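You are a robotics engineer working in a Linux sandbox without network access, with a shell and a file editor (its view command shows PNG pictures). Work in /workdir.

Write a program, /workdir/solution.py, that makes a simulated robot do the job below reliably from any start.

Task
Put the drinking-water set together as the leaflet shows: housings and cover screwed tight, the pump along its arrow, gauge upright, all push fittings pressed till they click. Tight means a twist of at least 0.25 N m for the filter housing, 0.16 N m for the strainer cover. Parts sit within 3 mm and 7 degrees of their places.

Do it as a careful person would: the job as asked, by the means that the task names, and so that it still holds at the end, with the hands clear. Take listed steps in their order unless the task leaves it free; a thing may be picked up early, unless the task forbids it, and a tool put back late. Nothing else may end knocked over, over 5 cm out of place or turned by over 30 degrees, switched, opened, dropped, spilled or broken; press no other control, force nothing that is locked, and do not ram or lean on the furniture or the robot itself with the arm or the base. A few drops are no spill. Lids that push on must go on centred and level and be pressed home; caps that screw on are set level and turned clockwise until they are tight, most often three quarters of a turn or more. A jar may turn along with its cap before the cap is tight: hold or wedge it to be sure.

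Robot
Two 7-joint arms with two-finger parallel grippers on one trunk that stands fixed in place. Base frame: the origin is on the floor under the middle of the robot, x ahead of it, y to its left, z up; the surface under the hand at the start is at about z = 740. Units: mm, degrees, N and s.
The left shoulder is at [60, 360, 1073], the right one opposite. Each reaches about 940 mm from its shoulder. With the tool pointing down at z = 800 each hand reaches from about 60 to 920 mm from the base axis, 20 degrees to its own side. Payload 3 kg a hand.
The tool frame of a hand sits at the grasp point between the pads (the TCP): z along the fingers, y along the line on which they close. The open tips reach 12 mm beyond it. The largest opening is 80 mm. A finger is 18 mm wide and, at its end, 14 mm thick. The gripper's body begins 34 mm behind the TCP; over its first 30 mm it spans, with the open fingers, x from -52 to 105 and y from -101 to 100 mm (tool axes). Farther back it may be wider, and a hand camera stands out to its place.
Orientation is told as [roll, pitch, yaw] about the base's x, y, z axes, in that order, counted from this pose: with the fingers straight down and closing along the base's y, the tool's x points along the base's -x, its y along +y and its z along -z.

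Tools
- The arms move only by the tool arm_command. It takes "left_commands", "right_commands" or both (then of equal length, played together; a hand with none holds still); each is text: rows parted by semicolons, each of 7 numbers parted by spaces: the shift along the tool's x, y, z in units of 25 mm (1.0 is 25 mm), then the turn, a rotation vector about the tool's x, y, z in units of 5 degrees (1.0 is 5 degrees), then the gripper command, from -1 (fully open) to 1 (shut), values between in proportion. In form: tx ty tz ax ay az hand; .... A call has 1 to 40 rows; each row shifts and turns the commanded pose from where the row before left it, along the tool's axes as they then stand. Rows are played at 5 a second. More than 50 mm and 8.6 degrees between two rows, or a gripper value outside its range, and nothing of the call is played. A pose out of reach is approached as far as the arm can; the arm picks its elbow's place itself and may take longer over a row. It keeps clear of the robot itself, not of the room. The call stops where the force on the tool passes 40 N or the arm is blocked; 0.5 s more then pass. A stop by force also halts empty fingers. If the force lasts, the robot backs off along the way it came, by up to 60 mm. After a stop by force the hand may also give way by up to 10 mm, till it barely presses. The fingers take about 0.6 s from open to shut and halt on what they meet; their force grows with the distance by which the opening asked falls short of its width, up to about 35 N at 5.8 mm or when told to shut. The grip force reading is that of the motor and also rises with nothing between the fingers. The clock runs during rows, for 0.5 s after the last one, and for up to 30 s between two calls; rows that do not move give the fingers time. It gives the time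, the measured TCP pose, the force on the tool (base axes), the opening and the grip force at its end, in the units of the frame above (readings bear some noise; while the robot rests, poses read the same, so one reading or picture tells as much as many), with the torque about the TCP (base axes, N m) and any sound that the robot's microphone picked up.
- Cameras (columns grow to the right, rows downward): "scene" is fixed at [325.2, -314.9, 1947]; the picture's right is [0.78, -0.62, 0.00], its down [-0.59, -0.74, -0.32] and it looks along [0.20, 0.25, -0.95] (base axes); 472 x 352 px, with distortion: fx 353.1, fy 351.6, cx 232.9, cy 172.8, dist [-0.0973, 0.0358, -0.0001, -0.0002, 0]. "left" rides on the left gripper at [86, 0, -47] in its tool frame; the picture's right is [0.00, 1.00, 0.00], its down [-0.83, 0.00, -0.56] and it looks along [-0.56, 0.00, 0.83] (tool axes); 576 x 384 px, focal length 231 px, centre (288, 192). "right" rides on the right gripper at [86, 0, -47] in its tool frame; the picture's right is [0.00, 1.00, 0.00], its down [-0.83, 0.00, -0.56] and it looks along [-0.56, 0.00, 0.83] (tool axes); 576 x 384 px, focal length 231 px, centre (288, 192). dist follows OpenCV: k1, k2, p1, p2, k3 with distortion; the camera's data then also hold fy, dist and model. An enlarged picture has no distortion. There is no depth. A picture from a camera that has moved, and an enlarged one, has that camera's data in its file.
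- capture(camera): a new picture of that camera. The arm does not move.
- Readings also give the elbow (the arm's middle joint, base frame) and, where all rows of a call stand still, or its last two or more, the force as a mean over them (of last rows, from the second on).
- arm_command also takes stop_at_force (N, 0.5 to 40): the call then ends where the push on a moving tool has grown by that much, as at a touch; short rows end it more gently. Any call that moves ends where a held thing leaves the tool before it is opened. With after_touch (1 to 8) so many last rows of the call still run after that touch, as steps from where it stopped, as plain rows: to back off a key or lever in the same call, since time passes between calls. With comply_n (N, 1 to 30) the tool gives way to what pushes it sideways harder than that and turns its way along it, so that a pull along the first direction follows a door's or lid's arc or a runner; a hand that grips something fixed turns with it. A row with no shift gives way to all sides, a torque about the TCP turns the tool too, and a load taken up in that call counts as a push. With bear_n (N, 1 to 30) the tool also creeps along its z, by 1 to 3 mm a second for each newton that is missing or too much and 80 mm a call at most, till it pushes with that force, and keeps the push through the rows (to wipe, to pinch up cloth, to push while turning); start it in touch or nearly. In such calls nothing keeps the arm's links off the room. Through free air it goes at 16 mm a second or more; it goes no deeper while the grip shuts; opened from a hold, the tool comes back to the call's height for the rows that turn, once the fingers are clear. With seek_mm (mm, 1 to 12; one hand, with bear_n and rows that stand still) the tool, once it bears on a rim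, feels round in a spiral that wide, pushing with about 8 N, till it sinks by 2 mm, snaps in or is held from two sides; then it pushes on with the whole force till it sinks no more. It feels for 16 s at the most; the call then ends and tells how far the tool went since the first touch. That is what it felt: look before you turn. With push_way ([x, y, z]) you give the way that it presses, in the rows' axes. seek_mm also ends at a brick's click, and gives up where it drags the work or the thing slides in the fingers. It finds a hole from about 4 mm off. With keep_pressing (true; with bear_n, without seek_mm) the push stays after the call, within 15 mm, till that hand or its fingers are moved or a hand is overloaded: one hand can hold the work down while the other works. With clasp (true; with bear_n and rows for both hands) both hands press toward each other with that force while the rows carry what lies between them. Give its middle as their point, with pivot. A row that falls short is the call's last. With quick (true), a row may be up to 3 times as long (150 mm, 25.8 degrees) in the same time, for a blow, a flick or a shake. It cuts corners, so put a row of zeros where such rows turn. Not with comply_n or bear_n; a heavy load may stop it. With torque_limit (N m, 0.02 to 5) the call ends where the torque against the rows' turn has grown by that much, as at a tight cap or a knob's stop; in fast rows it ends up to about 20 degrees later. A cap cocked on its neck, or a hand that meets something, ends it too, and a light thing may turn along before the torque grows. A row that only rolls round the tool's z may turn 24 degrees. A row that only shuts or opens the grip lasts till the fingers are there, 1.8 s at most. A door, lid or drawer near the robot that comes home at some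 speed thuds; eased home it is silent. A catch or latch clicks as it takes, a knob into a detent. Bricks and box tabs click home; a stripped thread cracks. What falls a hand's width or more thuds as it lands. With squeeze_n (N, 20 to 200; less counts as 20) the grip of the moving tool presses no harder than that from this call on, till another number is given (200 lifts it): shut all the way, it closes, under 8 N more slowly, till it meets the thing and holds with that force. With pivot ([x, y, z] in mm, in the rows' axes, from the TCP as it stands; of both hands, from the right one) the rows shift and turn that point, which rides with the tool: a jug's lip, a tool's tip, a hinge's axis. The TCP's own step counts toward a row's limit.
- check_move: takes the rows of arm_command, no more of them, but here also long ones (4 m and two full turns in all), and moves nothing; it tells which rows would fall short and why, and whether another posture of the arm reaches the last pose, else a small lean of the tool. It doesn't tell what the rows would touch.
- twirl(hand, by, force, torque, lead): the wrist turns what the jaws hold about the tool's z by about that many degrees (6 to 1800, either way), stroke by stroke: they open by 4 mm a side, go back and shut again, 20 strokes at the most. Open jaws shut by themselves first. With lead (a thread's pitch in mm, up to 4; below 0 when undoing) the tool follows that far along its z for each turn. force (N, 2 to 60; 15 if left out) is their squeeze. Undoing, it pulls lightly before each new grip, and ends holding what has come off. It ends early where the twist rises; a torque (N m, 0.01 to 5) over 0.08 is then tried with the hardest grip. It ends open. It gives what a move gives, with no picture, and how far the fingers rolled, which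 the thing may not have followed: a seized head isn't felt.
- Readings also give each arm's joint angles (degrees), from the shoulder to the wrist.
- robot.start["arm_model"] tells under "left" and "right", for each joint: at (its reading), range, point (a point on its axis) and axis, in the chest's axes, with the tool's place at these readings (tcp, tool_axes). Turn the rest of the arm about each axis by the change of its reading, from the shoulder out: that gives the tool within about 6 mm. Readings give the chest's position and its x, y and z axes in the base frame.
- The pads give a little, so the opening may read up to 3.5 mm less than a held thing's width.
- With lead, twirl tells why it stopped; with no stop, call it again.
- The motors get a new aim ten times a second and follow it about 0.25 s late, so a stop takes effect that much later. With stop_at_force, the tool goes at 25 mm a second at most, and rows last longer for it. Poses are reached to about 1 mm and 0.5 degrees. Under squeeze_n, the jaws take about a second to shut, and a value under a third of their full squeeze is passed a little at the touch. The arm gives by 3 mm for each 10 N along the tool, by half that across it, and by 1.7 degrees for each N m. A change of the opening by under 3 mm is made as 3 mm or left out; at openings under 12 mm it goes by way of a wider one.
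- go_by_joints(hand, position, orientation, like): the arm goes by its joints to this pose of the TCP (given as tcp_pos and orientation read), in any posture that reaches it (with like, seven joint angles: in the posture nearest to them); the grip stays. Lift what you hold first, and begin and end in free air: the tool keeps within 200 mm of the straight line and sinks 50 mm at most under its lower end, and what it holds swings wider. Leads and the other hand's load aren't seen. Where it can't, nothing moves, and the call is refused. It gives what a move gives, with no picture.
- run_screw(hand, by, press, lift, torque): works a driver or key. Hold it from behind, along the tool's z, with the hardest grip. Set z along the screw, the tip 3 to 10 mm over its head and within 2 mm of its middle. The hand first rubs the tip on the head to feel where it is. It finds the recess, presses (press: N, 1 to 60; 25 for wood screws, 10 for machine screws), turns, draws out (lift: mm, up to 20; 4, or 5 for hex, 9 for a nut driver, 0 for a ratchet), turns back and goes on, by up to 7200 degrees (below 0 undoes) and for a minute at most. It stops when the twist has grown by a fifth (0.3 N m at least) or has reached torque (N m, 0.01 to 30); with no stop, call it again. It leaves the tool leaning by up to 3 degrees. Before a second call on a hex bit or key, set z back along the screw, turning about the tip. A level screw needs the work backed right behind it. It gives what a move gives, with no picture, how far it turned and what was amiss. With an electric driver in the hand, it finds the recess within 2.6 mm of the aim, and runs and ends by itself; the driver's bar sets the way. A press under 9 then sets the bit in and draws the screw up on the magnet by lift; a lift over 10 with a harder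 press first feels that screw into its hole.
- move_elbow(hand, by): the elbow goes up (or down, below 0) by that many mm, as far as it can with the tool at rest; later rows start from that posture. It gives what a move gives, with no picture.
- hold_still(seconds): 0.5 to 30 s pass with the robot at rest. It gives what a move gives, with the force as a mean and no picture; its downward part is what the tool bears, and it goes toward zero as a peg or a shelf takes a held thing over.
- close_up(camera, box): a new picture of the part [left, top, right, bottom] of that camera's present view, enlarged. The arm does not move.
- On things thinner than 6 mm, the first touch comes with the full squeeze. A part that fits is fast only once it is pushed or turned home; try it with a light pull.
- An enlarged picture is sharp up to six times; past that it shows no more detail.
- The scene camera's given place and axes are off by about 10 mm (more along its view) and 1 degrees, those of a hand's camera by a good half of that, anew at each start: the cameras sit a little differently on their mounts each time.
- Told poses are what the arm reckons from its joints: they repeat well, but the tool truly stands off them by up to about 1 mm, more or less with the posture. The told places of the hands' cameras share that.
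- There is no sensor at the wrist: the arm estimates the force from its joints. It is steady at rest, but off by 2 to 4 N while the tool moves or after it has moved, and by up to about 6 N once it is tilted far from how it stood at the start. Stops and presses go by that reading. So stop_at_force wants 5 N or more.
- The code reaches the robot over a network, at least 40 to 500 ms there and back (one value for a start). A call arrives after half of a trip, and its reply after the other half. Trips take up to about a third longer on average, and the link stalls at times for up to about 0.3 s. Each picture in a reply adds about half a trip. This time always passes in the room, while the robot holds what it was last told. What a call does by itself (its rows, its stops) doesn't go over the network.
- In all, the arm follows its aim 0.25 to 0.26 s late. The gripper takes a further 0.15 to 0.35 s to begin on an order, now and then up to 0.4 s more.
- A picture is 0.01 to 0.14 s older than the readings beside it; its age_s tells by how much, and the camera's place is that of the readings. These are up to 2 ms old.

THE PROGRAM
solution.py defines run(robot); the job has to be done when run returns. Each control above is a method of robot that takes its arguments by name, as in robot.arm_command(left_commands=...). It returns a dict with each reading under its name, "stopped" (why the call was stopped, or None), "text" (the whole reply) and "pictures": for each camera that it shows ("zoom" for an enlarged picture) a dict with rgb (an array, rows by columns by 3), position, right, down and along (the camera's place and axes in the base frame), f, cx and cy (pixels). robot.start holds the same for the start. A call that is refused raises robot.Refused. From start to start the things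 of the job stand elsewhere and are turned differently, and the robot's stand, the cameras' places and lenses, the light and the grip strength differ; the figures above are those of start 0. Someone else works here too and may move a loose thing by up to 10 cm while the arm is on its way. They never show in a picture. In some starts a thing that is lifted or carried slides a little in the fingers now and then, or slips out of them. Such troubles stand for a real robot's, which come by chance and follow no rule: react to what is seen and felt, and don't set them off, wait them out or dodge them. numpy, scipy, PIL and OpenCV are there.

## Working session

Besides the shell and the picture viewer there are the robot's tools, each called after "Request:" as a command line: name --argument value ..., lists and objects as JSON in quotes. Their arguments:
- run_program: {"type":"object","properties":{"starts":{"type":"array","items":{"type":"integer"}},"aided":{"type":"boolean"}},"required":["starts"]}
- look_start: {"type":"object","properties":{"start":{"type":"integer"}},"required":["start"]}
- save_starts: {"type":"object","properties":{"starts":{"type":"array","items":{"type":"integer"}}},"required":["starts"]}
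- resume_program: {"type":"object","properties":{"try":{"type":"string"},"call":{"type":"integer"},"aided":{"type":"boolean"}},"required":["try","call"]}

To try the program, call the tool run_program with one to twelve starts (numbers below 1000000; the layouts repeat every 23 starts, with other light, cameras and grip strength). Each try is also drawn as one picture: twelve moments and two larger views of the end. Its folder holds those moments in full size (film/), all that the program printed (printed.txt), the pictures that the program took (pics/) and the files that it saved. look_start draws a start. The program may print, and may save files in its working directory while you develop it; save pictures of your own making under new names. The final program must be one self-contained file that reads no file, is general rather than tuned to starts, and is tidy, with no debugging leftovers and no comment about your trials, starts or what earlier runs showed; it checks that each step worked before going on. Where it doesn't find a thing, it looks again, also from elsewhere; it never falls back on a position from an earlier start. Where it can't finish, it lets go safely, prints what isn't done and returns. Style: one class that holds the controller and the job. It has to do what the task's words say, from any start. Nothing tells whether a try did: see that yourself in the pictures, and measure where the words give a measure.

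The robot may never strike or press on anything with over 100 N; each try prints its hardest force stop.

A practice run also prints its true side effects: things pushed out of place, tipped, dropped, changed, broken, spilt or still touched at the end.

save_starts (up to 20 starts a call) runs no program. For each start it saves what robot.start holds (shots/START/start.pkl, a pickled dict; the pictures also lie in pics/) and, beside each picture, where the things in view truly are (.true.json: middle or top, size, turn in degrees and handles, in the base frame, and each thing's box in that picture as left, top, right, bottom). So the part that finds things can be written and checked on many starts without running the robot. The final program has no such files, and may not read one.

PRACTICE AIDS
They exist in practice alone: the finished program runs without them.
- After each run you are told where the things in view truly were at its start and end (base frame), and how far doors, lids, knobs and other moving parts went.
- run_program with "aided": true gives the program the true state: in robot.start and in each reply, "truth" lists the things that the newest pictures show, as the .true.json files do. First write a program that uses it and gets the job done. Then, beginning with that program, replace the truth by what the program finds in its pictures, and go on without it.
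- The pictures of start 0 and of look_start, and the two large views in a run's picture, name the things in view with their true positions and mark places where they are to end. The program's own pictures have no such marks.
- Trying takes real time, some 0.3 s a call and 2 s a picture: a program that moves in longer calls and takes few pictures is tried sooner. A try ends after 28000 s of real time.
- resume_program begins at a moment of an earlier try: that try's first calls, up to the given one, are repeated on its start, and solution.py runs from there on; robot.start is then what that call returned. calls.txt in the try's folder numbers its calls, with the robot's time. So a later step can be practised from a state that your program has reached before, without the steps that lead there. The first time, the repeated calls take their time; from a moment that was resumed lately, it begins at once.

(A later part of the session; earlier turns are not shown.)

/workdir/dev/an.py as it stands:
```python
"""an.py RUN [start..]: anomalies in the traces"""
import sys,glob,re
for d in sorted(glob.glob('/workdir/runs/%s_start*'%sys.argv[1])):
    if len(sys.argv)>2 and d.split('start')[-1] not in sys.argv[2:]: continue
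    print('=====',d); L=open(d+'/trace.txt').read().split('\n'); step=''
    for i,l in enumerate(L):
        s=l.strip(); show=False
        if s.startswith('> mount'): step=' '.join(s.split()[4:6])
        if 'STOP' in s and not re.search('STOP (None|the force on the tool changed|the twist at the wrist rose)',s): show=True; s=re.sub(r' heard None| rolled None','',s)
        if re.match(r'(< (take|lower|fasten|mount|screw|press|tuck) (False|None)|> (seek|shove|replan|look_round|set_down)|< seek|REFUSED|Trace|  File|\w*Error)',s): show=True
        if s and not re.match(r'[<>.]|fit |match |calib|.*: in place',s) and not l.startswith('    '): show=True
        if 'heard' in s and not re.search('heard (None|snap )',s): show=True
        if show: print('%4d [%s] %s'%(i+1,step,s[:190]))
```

Request:
run_program --starts '[3,19,15,14,8]'

```text
start 3: the program ran to its end; ended at 1005 s after 634 calls; force stops 1, the hardest at 40 N; side effects: none; picture: runs/046_start3/film.png
truly, at the start (base frame, mm): seal ring middle [504.0, 277.0, 750.0], turned -94.0 degrees; white cartridge middle [783.0, 74.0, 775.0], turned 47.0 degrees; seal ring middle [593.0, 270.0, 750.0], turned -94.0 degrees; black cartridge middle [885.0, 61.0, 775.0], turned -104.0 degrees; seal ring middle [683.0, 264.0, 750.0], turned -94.0 degrees; orange cartridge middle [588.0, 370.0, 775.0], turned -143.0 degrees; strainer mesh middle [832.0, -19.0, 757.0], turned -96.0 degrees; filter housing middle [727.0, -426.0, 768.0], turned -162.0 degrees; filter housing middle [931.0, -503.0, 768.0], turned -98.0 degrees; filter housing middle [526.0, 164.0, 768.0], turned -157.0 degrees; strainer cover middle [504.0, 24.0, 760.0], turned -138.0 degrees; water pump middle [442.0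, -488.0, 765.0], turned 123.0 degrees; link pipe middle [472.0, -266.0, 748.0], turned -47.0 degrees; blue hose tail middle [802.0, -218.0, 749.0], turned 119.0 degrees; link pipe middle [806.0, -310.0, 748.0], turned 92.0 degrees; green hose tail middle [376.0, -380.0, 749.0], turned 124.0 degrees
truly, at the end (base frame, mm): seal ring middle [712.0, -238.0, 766.0], turned -176.0 degrees; white cartridge middle [713.0, -62.0, 819.0], turned 36.0 degrees; seal ring middle [713.0, -150.0, 766.0], turned 73.0 degrees; black cartridge middle [712.0, -150.0, 819.0], turned -63.0 degrees; seal ring middle [711.0, -61.0, 766.0], turned -154.0 degrees; orange cartridge middle [712.0, -238.0, 819.0], turned 157.0 degrees; strainer mesh middle [832.0, -19.0, 757.0], turned -96.0 degrees; filter housing middle [712.0, -150.0, 821.0], turned -77.0 degrees; filter housing middle [712.0, -238.0, 821.0], turned -60.0 degrees; filter housing middle [712.0, -62.0, 821.0], turned 87.0 degrees; strainer cover middle [504.0, 24.0, 760.0], turned -138.0 degrees; water pump middle [442.0, -488.0, 765.0], turned 123.0 degrees; link pipe middle [472.0, -266.0, 748.0], turned -47.0 degrees; blue hose tail middle [802.0, -218.0, 749.0], turned 119.0 degrees; link pipe middle [806.0, -310.0, 748.0], turned 92.0 degrees; green hose tail middle [376.0, -380.0, 749.0], turned 124.0 degrees
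stopped: the strainer mesh can't be brought to its place
not done: strainer mesh, strainer cover, pump, link pipe, link pipe, blue hose tail, green hose tail, gauge
cpu 99 calls 634

start 19: the program ran to its end; ended at 346 s after 207 calls; force stops 0; side effects: none; picture: runs/046_start19/film.png
truly, at the start (base frame, mm): seal ring middle [575.0, 188.0, 750.0], turned -94.0 degrees; white cartridge middle [778.0, -179.0, 775.0], turned 65.0 degrees; seal ring middle [665.0, 182.0, 750.0], turned -94.0 degrees; black cartridge middle [479.0, 207.0, 775.0], turned 172.0 degrees; seal ring middle [755.0, 177.0, 750.0], turned -94.0 degrees; orange cartridge middle [481.0, -149.0, 775.0], turned 53.0 degrees; strainer mesh middle [734.0, 77.0, 757.0], turned 101.0 degrees; filter housing middle [784.0, -432.0, 768.0], turned 156.0 degrees; filter housing middle [740.0, -671.0, 768.0], turned -73.0 degrees; filter housing middle [434.0, -30.0, 768.0], turned 173.0 degrees; strainer cover middle [709.0, 12.0, 760.0], turned 123.0 degrees; water pump middle [695.0, -552.0, 765.0], turned -85.0 degrees; link pipe middle [471.0, -371.0, 748.0], turned 149.0 degrees; blue hose tail middle [652.0, -442.0, 752.0], turned -77.0 degrees; link pipe middle [443.0, -586.0, 748.0], turned 75.0 degrees; green hose tail middle [808.0, -373.0, 749.0], turned -13.0 degrees
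truly, at the end (base frame, mm): seal ring middle [711.0, -339.0, 766.0], turned 161.0 degrees; white cartridge middle [778.0, -179.0, 775.0], turned 65.0 degrees; seal ring middle [712.0, -249.0, 777.0], turned 146.0 degrees; black cartridge middle [479.0, 207.0, 775.0], turned 172.0 degrees; seal ring middle [713.0, -162.0, 766.0], turned -103.0 degrees; orange cartridge middle [481.0, -149.0, 775.0], turned 53.0 degrees; strainer mesh middle [734.0, 77.0, 757.0], turned 101.0 degrees; filter housing middle [784.0, -432.0, 768.0], turned 156.0 degrees; filter housing middle [740.0, -671.0, 768.0], turned -73.0 degrees; filter housing middle [434.0, -30.0, 768.0], turned 173.0 degrees; strainer cover middle [709.0, 12.0, 760.0], turned 123.0 degrees; water pump middle [695.0, -552.0, 765.0], turned -85.0 degrees; link pipe middle [471.0, -371.0, 748.0], turned 149.0 degrees; blue hose tail middle [652.0, -442.0, 752.0], turned -77.0 degrees; link pipe middle [443.0, -586.0, 748.0], turned 75.0 degrees; green hose tail middle [808.0, -373.0, 749.0], turned -13.0 degrees
the seal ring has slipped out
looking for the seal ring
looking for the seal ring
stopped: the seal ring can't be brought to its place
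not done: seal ring, white cartridge, black cartridge, orange cartridge, filter housing, filter housing, filter housing, strainer mesh, strainer cover, pump, link pipe, link pipe, blue hose tail, green hose tail, gauge
cpu 59 calls 207

start 15: the program ran to its end; ended at 1642 s after 920 calls; force stops 0; side effects: none; picture: runs/046_start15/film.png
truly, at the start (base frame, mm): seal ring middle [597.0, 455.0, 750.0], turned -77.0 degrees; white cartridge middle [846.0, 254.0, 775.0], turned 23.0 degrees; seal ring middle [685.0, 475.0, 750.0], turned -77.0 degrees; black cartridge middle [473.0, 545.0, 775.0], turned -147.0 degrees; seal ring middle [773.0, 494.0, 750.0], turned -77.0 degrees; orange cartridge middle [639.0, 369.0, 775.0], turned -151.0 degrees; strainer mesh middle [848.0, 435.0, 757.0], turned -8.0 degrees; filter housing middle [517.0, -71.0, 768.0], turned -156.0 degrees; filter housing middle [837.0, -5.0, 768.0], turned -95.0 degrees; filter housing middle [881.0, 363.0, 768.0], turned -135.0 degrees; strainer cover middle [714.0, 314.0, 760.0], turned -26.0 degrees; water pump middle [665.0, -455.0, 765.0], turned -130.0 degrees; link pipe middle [814.0, -380.0, 748.0], turned -107.0 degrees; blue hose tail middle [819.0, -119.0, 749.0], turned -25.0 degrees; link pipe middle [728.0, -166.0, 749.0], turned 170.0 degrees; green hose tail middle [424.0, -111.0, 749.0], turned 74.0 degrees
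truly, at the end (base frame, mm): seal ring middle [762.0, 51.0, 766.0], turned -154.0 degrees; white cartridge middle [762.0, 138.0, 819.0], turned 50.0 degrees; seal ring middle [763.0, -38.0, 766.0], turned 87.0 degrees; black cartridge middle [763.0, 50.0, 819.0], turned 61.0 degrees; seal ring middle [761.0, 137.0, 766.0], turned -148.0 degrees; orange cartridge middle [763.0, -38.0, 819.0], turned 54.0 degrees; filter housing middle [762.0, 50.0, 822.0], turned -133.0 degrees; filter housing middle [762.0, 138.0, 821.0], turned -144.0 degrees; filter housing middle [762.0, -38.0, 821.0], turned -103.0 degrees; strainer cover middle [675.0, 187.0, 792.0], turned 91.0 degrees; water pump middle [675.0, 50.0, 789.0], turned -90.0 degrees; link pipe middle [675.0, 105.0, 820.0], turned 90.0 degrees; blue hose tail middle [762.0, 202.0, 794.0], turned 0.0 degrees; link pipe middle [675.0, -6.0, 820.0], turned 90.0 degrees; green hose tail middle [762.0, -102.0, 794.0], turned 164.0 degrees; pressure gauge middle [675.0, -90.0, 790.0], turned -90.0 degrees
looking for the pump
the link pipe sits badly in the fingers
looking for the link pipe
the set is together
cpu 112 calls 920

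start 14: the program ran to its end; ended at 1488 s after 869 calls; force stops 0; side effects: none; picture: runs/046_start14/film.png
truly, at the start (base frame, mm): seal ring middle [501.0, 312.0, 750.0], turned -71.0 degrees; white cartridge middle [872.0, 299.0, 775.0], turned 76.0 degrees; seal ring middle [586.0, 342.0, 750.0], turned -71.0 degrees; black cartridge middle [824.0, 54.0, 775.0], turned -50.0 degrees; seal ring middle [671.0, 372.0, 750.0], turned -71.0 degrees; orange cartridge middle [564.0, 202.0, 775.0], turned -70.0 degrees; strainer mesh middle [683.0, 191.0, 757.0], turned -42.0 degrees; filter housing middle [834.0, -464.0, 768.0], turned -54.0 degrees; filter housing middle [698.0, -405.0, 768.0], turned 92.0 degrees; filter housing middle [845.0, 423.0, 768.0], turned -109.0 degrees; strainer cover middle [496.0, -3.0, 760.0], turned -150.0 degrees; water pump middle [955.0, -329.0, 765.0], turned -95.0 degrees; link pipe middle [455.0, -96.0, 748.0], turned 170.0 degrees; blue hose tail middle [660.0, -272.0, 749.0], turned 75.0 degrees; link pipe middle [760.0, -285.0, 748.0], turned -33.0 degrees; green hose tail middle [471.0, -486.0, 749.0], turned 79.0 degrees
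truly, at the end (base frame, mm): seal ring middle [712.0, -50.0, 766.0], turned 110.0 degrees; white cartridge middle [713.0, 38.0, 819.0], turned 106.0 degrees; seal ring middle [711.0, 38.0, 766.0], turned -166.0 degrees; black cartridge middle [713.0, -50.0, 819.0], turned -16.0 degrees; seal ring middle [712.0, -139.0, 766.0], turned 77.0 degrees; orange cartridge middle [713.0, -138.0, 819.0], turned 147.0 degrees; strainer mesh middle [625.0, 88.0, 795.0], turned -50.0 degrees; filter housing middle [712.0, -50.0, 822.0], turned -59.0 degrees; filter housing middle [712.0, 38.0, 821.0], turned -126.0 degrees; filter housing middle [712.0, -138.0, 821.0], turned -65.0 degrees; strainer cover middle [625.0, 87.0, 792.0], turned 91.0 degrees; water pump middle [625.0, -50.0, 789.0], turned -90.0 degrees; link pipe middle [625.0, 5.0, 820.0], turned 90.0 degrees; blue hose tail middle [712.0, 102.0, 794.0], turned -143.0 degrees; link pipe middle [625.0, -106.0, 820.0], turned 90.0 degrees; green hose tail middle [712.0, -202.0, 794.0], turned -165.0 degrees
looking for the gauge
the set is together
cpu 93 calls 869

start 8: the program ran to its end; ended at 1478 s after 868 calls; force stops 1, the hardest at 40 N; side effects: none; picture: runs/046_start8/film.png
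truly, at the start (base frame, mm): seal ring middle [681.0, 264.0, 750.0], turned -81.0 degrees; white cartridge middle [758.0, 123.0, 775.0], turned -131.0 degrees; seal ring middle [770.0, 278.0, 750.0], turned -81.0 degrees; black cartridge middle [606.0, -14.0, 775.0], turned 31.0 degrees; seal ring middle [859.0, 293.0, 750.0], turned -81.0 degrees; orange cartridge middle [445.0, 220.0, 775.0], turned 97.0 degrees; strainer mesh middle [591.0, -180.0, 757.0], turned -69.0 degrees; filter housing middle [867.0, -398.0, 768.0], turned -73.0 degrees; filter housing middle [662.0, -693.0, 768.0], turned 139.0 degrees; filter housing middle [595.0, 105.0, 768.0], turned 103.0 degrees; strainer cover middle [879.0, -90.0, 760.0], turned 112.0 degrees; water pump middle [436.0, -285.0, 765.0], turned 63.0 degrees; link pipe middle [500.0, -80.0, 748.0], turned 155.0 degrees; blue hose tail middle [488.0, -516.0, 749.0], turned 125.0 degrees; link pipe middle [909.0, -588.0, 748.0], turned -86.0 degrees; green hose tail middle [550.0, -253.0, 749.0], turned 98.0 degrees
truly, at the end (base frame, mm): seal ring middle [762.0, -239.0, 766.0], turned -47.0 degrees; white cartridge middle [762.0, -63.0, 819.0], turned 160.0 degrees; seal ring middle [762.0, -62.0, 766.0], turned -116.0 degrees; black cartridge middle [762.0, -149.0, 819.0], turned 31.0 degrees; seal ring middle [762.0, -150.0, 766.0], turned 110.0 degrees; orange cartridge middle [761.0, -238.0, 819.0], turned 44.0 degrees; strainer mesh middle [675.0, -14.0, 795.0], turned 15.0 degrees; filter housing middle [762.0, -238.0, 821.0], turned -94.0 degrees; filter housing middle [762.0, -150.0, 821.0], turned -111.0 degrees; filter housing middle [762.0, -62.0, 821.0], turned -138.0 degrees; strainer cover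 middle [675.0, -13.0, 792.0], turned 53.0 degrees; water pump middle [675.0, -150.0, 789.0], turned -90.0 degrees; link pipe middle [675.0, -95.0, 820.0], turned 90.0 degrees; blue hose tail middle [762.0, 2.0, 794.0], turned 2.0 degrees; link pipe middle [675.0, -206.0, 820.0], turned 90.0 degrees; green hose tail middle [762.0, -302.0, 794.0], turned -164.0 degrees
the set is together
cpu 92 calls 868
```

```bash
cd /workdir; python3 dev/an.py 046; cat /tmp/sim_a.txt | cut -c1-260
```

```text
===== /workdir/runs/046_start14
 377 [14 blue] < take False [ 683.2 -277.   749.3] ax[-97.  25.  -0.] yaw-17 w 40.0
 382 [14 blue] < take False [ 682.7 -276.9  749.2] ax[-97.  25.  -0.] yaw-17 w 26.0
 437 [16 gauge] . arm_command {} c=788 t=1362.8 tcp [ 624.9 -549.6  810.8] F [-3.   0.1  0.8] w 57.6 heard thud rolled None STOP None
 439 [16 gauge] < take False [ 625.2 -549.7  742.5] ax[ -0.   0. 100.] yaw38 w 58.4
 444 [16 gauge] > seek t=1374 c=798 gauge
 445 [16 gauge] looking for the gauge
 446 [16 gauge] > look_round t=1374 c=798 [ 625.2 -549.7  740. ]
 448 [16 gauge] < seek False [ 579.6 -556.8  760.2] ax[-98.  22.  -1.] yaw-12
 449 [16 gauge] < take False [ 579.6 -556.8  760.2] ax[-98.  22.  -1.] yaw-12 w 80.0
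 456 [16 gauge] REFUSED go_by_joints it found no way there; nothing moved
 464 [16 gauge] < fasten None [-0.5  0.5  3.6]
 486 [16 gauge] the set is together
 487 [16 gauge] cpu 93 calls 869
===== /workdir/runs/046_start15
 163 [6 filter] < take False [386.7 150.8 768.4] ax[ 43. -90.   0.] yaw-58 w 79.9
 172 [6 filter] < take False [392.  153.5 769.3] ax[ 37. -93.   0.] yaw-68 w 79.9
 240 [8 filter] < take False [843.9 325.5 768.7] ax[71. 71. -0.] yaw-136 w 65.8
 353 [11 pump] < take False [ 664.4 -454.5  740.5] ax[  1.   0. 100.] yaw-40 w 79.9
 358 [11 pump] > seek t=1178 c=606 pump
 359 [11 pump] looking for the pump
 360 [11 pump] > look_round t=1178 c=606 [ 664.4 -454.5  740. ]
 362 [11 pump] < seek False [ 625.9 -511.4  740.1] ax[ -0.   0. 100.] yaw-40
 363 [11 pump] < take False [ 625.9 -511.4  740.1] ax[ -0.   0. 100.] yaw-40 w 79.9
 415 [13 link] > replan_held t=1322 c=697 grip off [-0.1  0.2  2.2] [ 0.5 15.2  0.6]
 416 [13 link] the link pipe sits badly in the fingers
 419 [13 link] > set_down t=1326 c=699
 422 [13 link] > seek t=1340 c=708 link pipe
 423 [13 link] looking for the link pipe
 424 [13 link] > look_round t=1340 c=708 [541.2 -79.2 740. ]
 426 [13 link] < seek False [543.  -78.5 748. ] ax[85. 53.  0.] yaw75
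 459 [14 blue] < take False [829.3 -98.1 749.6] ax[-42. -91.   0.] yaw-116 w 60.2
 531 [16 gauge] the set is together
 532 [16 gauge] cpu 112 calls 920
===== /workdir/runs/046_start19
  16 [] > look_round t=48 c=33 [ 809.9 -349.8  749. ]
  66 [1 seal] . arm_command {'squeeze_n': 200} c=76 t=158.8 tcp [754.4 176.4 755.3] F [ 0.1 -1.   0.2] w 34.6 STOP the held thing left the tool; the commanded pose
  87 [2 seal] > replan_held t=205 c=108 grip off [-5.   0.3 -1.1] [ 0.  -0.5 -0.1]
  94 [2 seal] < lower False off [0.9 0.5 3.5] F [-1.  -0.7  2.4]
  97 [2 seal] > replan_held t=220 c=122 grip off [-9.3  0.8 -0.4] [ 0.3  3.  -0.3]
 101 [2 seal] > replan_held t=224 c=126 grip off [-3.7 -0.  -9.5] [ 0.1 -1.4 -0.3]
 105 [2 seal] the seal ring has slipped out
 108 [2 seal] > seek t=229 c=132 seal ring
 109 [2 seal] looking for the seal ring
 110 [2 seal] > look_round t=229 c=132 [ 711.3 -249.4  740. ]
 117 [2 seal] < seek True [ 711.3 -249.4  809.6] ax[  1.  -0. 100.] yaw-105
 118 [2 seal] > seek t=283 c=169 seal ring
 119 [2 seal] looking for the seal ring
 120 [2 seal] > look_round t=283 c=169 [ 711.3 -249.4  740. ]
 127 [2 seal] < seek True [ 711.3 -249.4  809.6] ax[  1.  -0. 100.] yaw-105
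 128 [2 seal] stopped: the seal ring can't be brought to its place
 129 [2 seal] not done: seal ring, white cartridge, black cartridge, orange cartridge, filter housing, filter housing, filter housing, strainer mesh, strainer cover, pump, link pipe, link pipe, blue hose 
 130 [2 seal] cpu 59 calls 207
===== /workdir/runs/046_start3
 198 [7 filter] . arm_command {'stop_at_force': 9} c=329 t=531.6 tcp [389.6  50.9 760.7] F [-2.1 -0.8  1.3] w 64.6 STOP the force on the tool passed its limit at 40 N (
 207 [7 filter] < take False [411.3   2.8 768.1] ax[-50.  86.   0.] yaw121 w 77.5
 253 [8 filter] < lower False off [-0.2 -0.7  8. ] F [-2.5 -1.6  5.1]
 278 [9 strainer] < take False [832.3 -19.6 740. ] ax[  0.  -0. 100.] yaw-15 w 43.9
 284 [9 strainer] < take False [832.  -19.8 740.2] ax[  0.   0. 100.] yaw-15 w 43.9
 290 [9 strainer] < take False [832.2 -19.7 740.2] ax[  0.   0. 100.] yaw-15 w 43.9
 296 [9 strainer] < take False [831.9 -19.6 740.3] ax[  0.   0. 100.] yaw-15 w 43.9
 302 [9 strainer] < take False [832.  -19.7 740.3] ax[  0.   0. 100.] yaw-14 w 43.9
 306 [9 strainer] < take False [832.  -19.7 740.3] ax[  1.   0. 100.] yaw-14 w 43.9
 312 [9 strainer] < take False [831.9 -19.7 740.3] ax[  1.   0. 100.] yaw-14 w 43.9
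 318 [9 strainer] < take False [832.  -19.9 740.3] ax[  1.   0. 100.] yaw-14 w 43.9
 322 [9 strainer] < take False [832.2 -19.6 740.3] ax[  1.   0. 100.] yaw-14 w 43.9
 328 [9 strainer] < take False [831.8 -20.  740.3] ax[  1.   1. 100.] yaw-14 w 43.9
 334 [9 strainer] < take False [832.  -20.1 740.4] ax[  1.   1. 100.] yaw-14 w 43.9
 340 [9 strainer] < take False [832.  -19.8 740.4] ax[  1.   1. 100.] yaw-14 w 43.9
 346 [9 strainer] < take False [832.  -19.7 740.3] ax[  1.   1. 100.] yaw-15 w 43.9
 350 [9 strainer] < take False [832.1 -19.8 740.3] ax[  1.   1. 100.] yaw-14 w 43.9
 352 [9 strainer] stopped: the strainer mesh can't be brought to its place
 353 [9 strainer] not done: strainer mesh, strainer cover, pump, link pipe, link pipe, blue hose tail, green hose tail, gauge
 354 [9 strainer] cpu 99 calls 634
===== /workdir/runs/046_start8
 182 [6 filter] < take False [ 622.1 -657.9  768.6] ax[ 75. -66.   1.] yaw-40 w 78.0
 268 [8 filter] < take False [ 907.2 -433.   769.7] ax[-76.  66.  -1.] yaw-41 w 77.6
 334 [10 strainer] . twirl {'by': 100.0, 'force': 30, 'torque': 0.35, 'lead': 3.0} c=561 t=987.2 tcp [674.5 -13.3 818. ] F [-0.2  0.4  2. ] w 38.8 rolled 0.0 STOP the force on the tool passed its limit at 40 N
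 429 [14 blue] < lower False off [ 0.7 -0.2  9.6] F [-0.7 -0.5  1.6]
 451 [15 green] < take False [ 527.9 -256.8  749.3] ax[99. 13.  0.] yaw7 w 39.6
 494 [16 gauge] the set is together
 495 [16 gauge] cpu 92 calls 868
1 45s  || fiho:L0>0(8) skew3 fiho:R10hr>10hr(15) lipi:R18h>18h(8) blta:R0>0(7)
2 55s  || fiho:L35h>55l(5). stco:L8h>23h(12) fiho:R12h>12h(13) lipi:R42h>48l(5). lipi:R34h>56l(5).
3 124s  blta:R0>0(9) || fiho:R35h>55l(5). skew13 fiho:R31hr>18h(19) stco:L0>0(7) lipi:R50h>40l(5). lipi:R0>0(8)
4 44s  || seri:L15h>15h(10). seri:L0>0(8). seri:L0>0(8). fiho:R36h>55l(5). fiho:R0>0(10) stco:L50hr>42l(7). blta:R0>0(7) skew12 grta:L1>14h(13)
5 31s  lipi:R18h>18h(11) || fiho:L50hr>42l(7). fiho:R0>0(9) stco:L50hr>42l(6). lipi:L50h>40l(5). lipi:R0>0(9) blta:R18h>18h(10)
6 33s  || skew15 fiho:L19r>4(19) lipi:R50h>40l(5). blta:R0>0(7)
7 55s  || seri:L15h>15h(10). seri:L15l>15l(8). seri:L15h>15h(8). fiho:L15r>0(10) fiho:R29hr>25h(13) lipi:R34h>56l(6). blta:L34h>56l(6). gaga:R0>0(16)
8 36s  stco:R30h>0(12) || seri:L15h>15h(20) seri:R0>0(8). fiho:R0>0(8) fiho:R15r>0(9) lipi:R50h>40l(5). blta:R18h>18h(7)
9 49s  || fiho:R0>0(8) fiho:R0>0(7) stco:L29lr>65h(11). blta:R18h>18h(8) skew8 grta:R4l>11h(13)
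10 37s  || fiho:R48h>42l(7). fiho:R0>0(7) stme:L45h>45h(8). stco:L0>0(8) pupu:R48h>48h(14) lipi:R0>0(10) blta:L0>15h(11)
11 24s  || seri:L0>0(11). fiho:R35h>55l(5). fiho:R0>0(8) stco:L0>15h(10) lipi:R50h>40l(5). lipi:R50h>40l(5). blta:R0>0(7)
12 34s  || seri:L30h>30h(5). fiho:R35l>55h(5). fiho:L50hr>48h(14) stco:L35h>55l(5). lipi:R34h>56l(5). blta:R0>0(10) grta:R34h>56l(6).
13 25s  pupu:R15h>15h(8) || fiho:R0>0(8) fiho:R0>0(8)
14 28s  || seri:L0>0(9). seri:L0>0(8). fiho:R0>0(8) fiho:L0>0(9) pupu:R48h>48h(9). blta:R18h>18h(9)
15 34s  skew28 fiho:L45hr>44h(20) || fiho:L25h>25h(10) lipi:R0>0(9) blta:R15h>0(12)
16 62s  || fiho:R25h>65l(10). fiho:R29hr>20hr(15) lipi:R0>0(10) blta:L0>15h(10) skew4 grta:R1>16h(13)
17 23s  || fiho:R50hr>42l(7). stco:L25l>65h(8). blta:R50h>40l(7).
18 28s  || fiho:L50hr>41l(10). fiho:L29lr>65h(10). blta:R0>0(7)
19 23s  || seri:L0>0(20) seri:R0>0(8). fiho:R48h>42l(5). fiho:R0>0(7) stco:R25l>65h(7). lipi:R42h>48l(5). blta:R0>0(11) FAIL grtaFalse
20 24s  fiho:R27h>27h(13) || fiho:L35l>55h(5). lipi:R40h>40h(10) blta:R0>0(9)
21 70s  stco:R25l>25l(12) || fiho:R48h>42l(5). fiho:R0>0(8) fiho:L22hr>16h(15) skew2 blta:R12l>3(12) grta:R50h>40l(5).
22 31s  lipi:R0>0(14) stco:R25h>25h(10) || seri:L30h>30h(5). fiho:R35h>55l(5). fiho:L25h>25h(11) lipi:R34l>56h(6). blta:R0>0(8)
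100 265s  || fiho:L48h>42l(5). FAIL stco[916. -22.] lipi:R50h>40l(5). lipi:L50h>40l(5). blta:R50h>40l(8).
101 27s  || seri:L15h>15h(10). seri:L15l>15l(8). seri:L15h>15h(8). fiho:R35h>55l(5). fiho:L0>0(9) fiho:R15r>0(11) pupu:R48h>48h(14) lipi:R18h>18h(14) blta:R0>0(11)
102 184s  || seri:L15h>15h(5). FAIL fiho[1015. -446.] lipi:R42h>48l(5). FAIL lipi[ 930. -619.]
103 15s  || fiho:R35h>55l(5). fiho:R50hr>42l(7). stco:L48h>42l(6). blta:R18h>18h(8)
104 25s  || fiho:R48h>48h(11) fiho:R25h>25h(10) blta:R0>0(8)
105 17s  || seri:L15h>15h(10). seri:L15l>15l(8). seri:L0>0(9). fiho:R35l>55h(5). fiho:R0>0(8) lipi:L50h>40l(5). blta:R0>0(8)
106 25s  || fiho:R35h>55l(5). fiho:R0>0(8) fiho:R0>0(10) lipi:R50h>40l(6). lipi:R18l>72h(8). blta:R0>0(7) grta:R42h>48l(5).
107 55s  || fiho:R0>0(8) fiho:R0>0(10) lipi:R0>0(9) FAIL lipi[ 904. -629.]
108 14s  || fiho:R25l>25l(12) blta:R18h>18h(8) gaga:R34h>34h(5).
109 26s  || fiho:R48h>42l(7). skew5 fiho:R41h>49l(9). fiho:L15r>0(13) lipi:R42h>48l(5). blta:R18h>18h(7)
110 28s  || seri:L15h>15h(10). seri:L0>0(8). stco:L0>0(8) fiho:R35h>55l(6). fiho:L0>0(8) fiho:R48h>48h(12) lipi:R50h>40l(5). lipi:R34h>56l(6). blta:R0>0(7) grta:R0>0(10)
111 12s  || fiho:L25h>25h(12) lipi:R34h>56l(6). blta:R18h>18h(7)
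112 25s  || orca:L15h>15h(5) fiho:L0>0(8) fiho:R15r>0(11) lipi:R42h>48l(5). blta:R0>0(9) grta:R18l>72h(8).
113 21s  || seri:L15h>15h(10). seri:L15l>15l(8). seri:L15h>15h(8). fiho:L50hr>42l(6). fiho:R0>0(11) lipi:R34h>56l(7). lipi:R34h>56l(7). blta:R0>0(7)
114 23s  || seri:L15h>15h(10). seri:L0>0(8). seri:L0>0(8). fiho:R0>0(8) fiho:L0>0(10) stco:L25l>65h(7).
115 43s  || seri:L0>0(9). seri:L0>0(8). fiho:L0>0(8) fiho:R29lr>65h(10). lipi:R18h>18h(8) blta:R45h>45h(12) grta:R0>0(8)
116 13s  || fiho:R35h>55l(5). fiho:R48h>42l(6). stco:L48h>42l(5). lipi:R34h>56l(7). lipi:R34l>56h(6). gaga:R50h>50h(6).
117 157s  || fiho:L35l>55h(5). FAIL fiho[ 965. -568.] stco:L0>0(8) lipi:R50h>40l(6). lipi:R34l>56h(5). blta:R30h>0(11)
118 38s  || seri:L15h>15h(9). fiho:L29lr>65h(10). skew22 fiho:R6h>6h(15) blta:R0>0(7)
119 151s  || FAIL fiho[ 978. -380.] lipi:R18h>18h(11) blta:R0>0(12)
120 46s  || seri:L15h>15h(20) seri:R0>0(8). fiho:R0>0(8) fiho:R44h>46l(9). fiho:R25h>65l(8). stco:L0>0(8) lipi:R50h>40l(6).
121 37s  || fiho:R0>0(9) fiho:R0>0(9) pupu:R48h>48h(10) lipi:R18l>72h(9). grta:R0>0(8)
122 15s  stme:R30h>30h(7) || seri:L44h>44h(6). fiho:R35h>55l(5). fiho:R35h>55l(5). lipi:R18h>18h(11) blta:R0>0(11)
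123 20s  || fiho:L0>0(8) blta:R18h>18h(8) grta:R15h>15h(11)
124 43s  || seri:L15h>15h(9). fiho:L0>0(7) fiho:L0>0(8) fiho:L35l>55h(6). lipi:R50h>40l(5). lipi:R34l>56h(6). blta:L18l>72h(8).
125 207s  || fiho:R50hr>48h(13) skew12 fiho:R30hr>22hr(18) FAIL fiho[1025. -366.] lipi:R0>0(8) blta:R0>0(9)
126 22s  || seri:L15h>15h(10). seri:L15l>15l(8). seri:L15h>15h(8). fiho:R15r>0(10) lipi:R42h>48l(6). blta:R18h>18h(7)
127 88s  || seri:L30h>30h(5). fiho:L48h>42l(8) fiho:R0>0(8) FAIL stme[945. 209.] stco:L0>0(8) lipi:L50h>40l(5). lipi:L18l>72h(7). blta:R0>0(11) grta:L18h>18h(8)
128 54s  fiho:R15r>0(13) fiho:R0>0(8) PUSH lipi R30r o0 [-6. 19.](5) || fiho:R35l>55h(5). lipi:R40h>40h(10)
129 33s  lipi:R18h>18h(13) || fiho:R35h>55l(5). fiho:R15r>0(9) fiho:L0>0(10) stco:L0>0(7) lipi:R18l>72h(8). blta:R40h>40h(8)
130 66s  || FAIL whca[982. 351.] fiho:L35l>55h(6). fiho:L50hr>42l(7). pupu:R48h>48h(14) lipi:R42h>48l(5). blta:R0>0(10)
131 46s  || fiho:L25h>25h(11) skew15 fiho:L17h>17h(14) blta:R0>0(11)
132 41s  stme:R30h>30h(7) || seri:L0>0(20) seri:R0>0(8). fiho:R15r>0(14) fiho:R48h>48h(11) grta:R18h>18h(9)
133 29s  || seri:L30h>30h(5). fiho:L25h>25h(10) fiho:R25h>25h(10) blta:R0>0(11) grta:R34l>56h(6).
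```

```bash
cd /workdir; ls; wc -l src/*; ps aux | grep -c sim.py; tail -30 /tmp/sim_a.txt
```

```text
__pycache__
dev
pics
runs
shots
solution.py
src
start0
   14 src/00_head.py
  190 src/10_geom.py
  170 src/20_models.py
  138 src/30_fit.py
  288 src/40_find.py
  112 src/50_arm.py
  273 src/60_room.py
  595 src/70_job.py
 1780 total
2
105 17s  || seri:L15h>15h(10). seri:L15l>15l(8). seri:L0>0(9). fiho:R35l>55h(5). fiho:R0>0(8) lipi:L50h>40l(5). blta:R0>0(8)
106 25s  || fiho:R35h>55l(5). fiho:R0>0(8) fiho:R0>0(10) lipi:R50h>40l(6). lipi:R18l>72h(8). blta:R0>0(7) grta:R42h>48l(5).
107 55s  || fiho:R0>0(8) fiho:R0>0(10) lipi:R0>0(9) FAIL lipi[ 904. -629.]
108 14s  || fiho:R25l>25l(12) blta:R18h>18h(8) gaga:R34h>34h(5).
109 26s  || fiho:R48h>42l(7). skew5 fiho:R41h>49l(9). fiho:L15r>0(13) lipi:R42h>48l(5). blta:R18h>18h(7)
110 28s  || seri:L15h>15h(10). seri:L0>0(8). stco:L0>0(8) fiho:R35h>55l(6). fiho:L0>0(8) fiho:R48h>48h(12) lipi:R50h>40l(5). lipi:R34h>56l(6). blta:R0>0(7) grta:R0>0(10)
111 12s  || fiho:L25h>25h(12) lipi:R34h>56l(6). blta:R18h>18h(7)
112 25s  || orca:L15h>15h(5) fiho:L0>0(8) fiho:R15r>0(11) lipi:R42h>48l(5). blta:R0>0(9) grta:R18l>72h(8).
113 21s  || seri:L15h>15h(10). seri:L15l>15l(8). seri:L15h>15h(8). fiho:L50hr>42l(6). fiho:R0>0(11) lipi:R34h>56l(7). lipi:R34h>56l(7). blta:R0>0(7)
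114 23s  || seri:L15h>15h(10). seri:L0>0(8). seri:L0>0(8). fiho:R0>0(8) fiho:L0>0(10) stco:L25l>65h(7).
115 43s  || seri:L0>0(9). seri:L0>0(8). fiho:L0>0(8) fiho:R29lr>65h(10). lipi:R18h>18h(8) blta:R45h>45h(12) grta:R0>0(8)
116 13s  || fiho:R35h>55l(5). fiho:R48h>42l(6). stco:L48h>42l(5). lipi:R34h>56l(7). lipi:R34l>56h(6). gaga:R50h>50h(6).
117 157s  || fiho:L35l>55h(5). FAIL fiho[ 965. -568.] stco:L0>0(8) lipi:R50h>40l(6). lipi:R34l>56h(5). blta:R30h>0(11)
118 38s  || seri:L15h>15h(9). fiho:L29lr>65h(10). skew22 fiho:R6h>6h(15) blta:R0>0(7)
119 151s  || FAIL fiho[ 978. -380.] lipi:R18h>18h(11) blta:R0>0(12)
120 46s  || seri:L15h>15h(20) seri:R0>0(8). fiho:R0>0(8) fiho:R44h>46l(9). fiho:R25h>65l(8). stco:L0>0(8) lipi:R50h>40l(6).
121 37s  || fiho:R0>0(9) fiho:R0>0(9) pupu:R48h>48h(10) lipi:R18l>72h(9). grta:R0>0(8)
122 15s  stme:R30h>30h(7) || seri:L44h>44h(6). fiho:R35h>55l(5). fiho:R35h>55l(5). lipi:R18h>18h(11) blta:R0>0(11)
123 20s  || fiho:L0>0(8) blta:R18h>18h(8) grta:R15h>15h(11)
124 43s  || seri:L15h>15h(9). fiho:L0>0(7) fiho:L0>0(8) fiho:L35l>55h(6). lipi:R50h>40l(5). lipi:R34l>56h(6). blta:L18l>72h(8).
125 207s  || fiho:R50hr>48h(13) skew12 fiho:R30hr>22hr(18) FAIL fiho[1025. -366.] lipi:R0>0(8) blta:R0>0(9)
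126 22s  || seri:L15h>15h(10). seri:L15l>15l(8). seri:L15h>15h(8). fiho:R15r>0(10) lipi:R42h>48l(6). blta:R18h>18h(7)
127 88s  || seri:L30h>30h(5). fiho:L48h>42l(8) fiho:R0>0(8) FAIL stme[945. 209.] stco:L0>0(8) lipi:L50h>40l(5). lipi:L18l>72h(7). blta:R0>0(11) grta:L18h>18h(8)
128 54s  fiho:R15r>0(13) fiho:R0>0(8) PUSH lipi R30r o0 [-6. 19.](5) || fiho:R35l>55h(5). lipi:R40h>40h(10)
129 33s  lipi:R18h>18h(13) || fiho:R35h>55l(5). fiho:R15r>0(9) fiho:L0>0(10) stco:L0>0(7) lipi:R18l>72h(8). blta:R40h>40h(8)
130 66s  || FAIL whca[982. 351.] fiho:L35l>55h(6). fiho:L50hr>42l(7). pupu:R48h>48h(14) lipi:R42h>48l(5). blta:R0>0(10)
131 46s  || fiho:L25h>25h(11) skew15 fiho:L17h>17h(14) blta:R0>0(11)
132 41s  stme:R30h>30h(7) || seri:L0>0(20) seri:R0>0(8). fiho:R15r>0(14) fiho:R48h>48h(11) grta:R18h>18h(9)
133 29s  || seri:L30h>30h(5). fiho:L25h>25h(10) fiho:R25h>25h(10) blta:R0>0(11) grta:R34l>56h(6).
134 47s  || fiho:R16h>16h(13) stco:L35h>55l(5). skew7 blta:R3l>3l(12)
```

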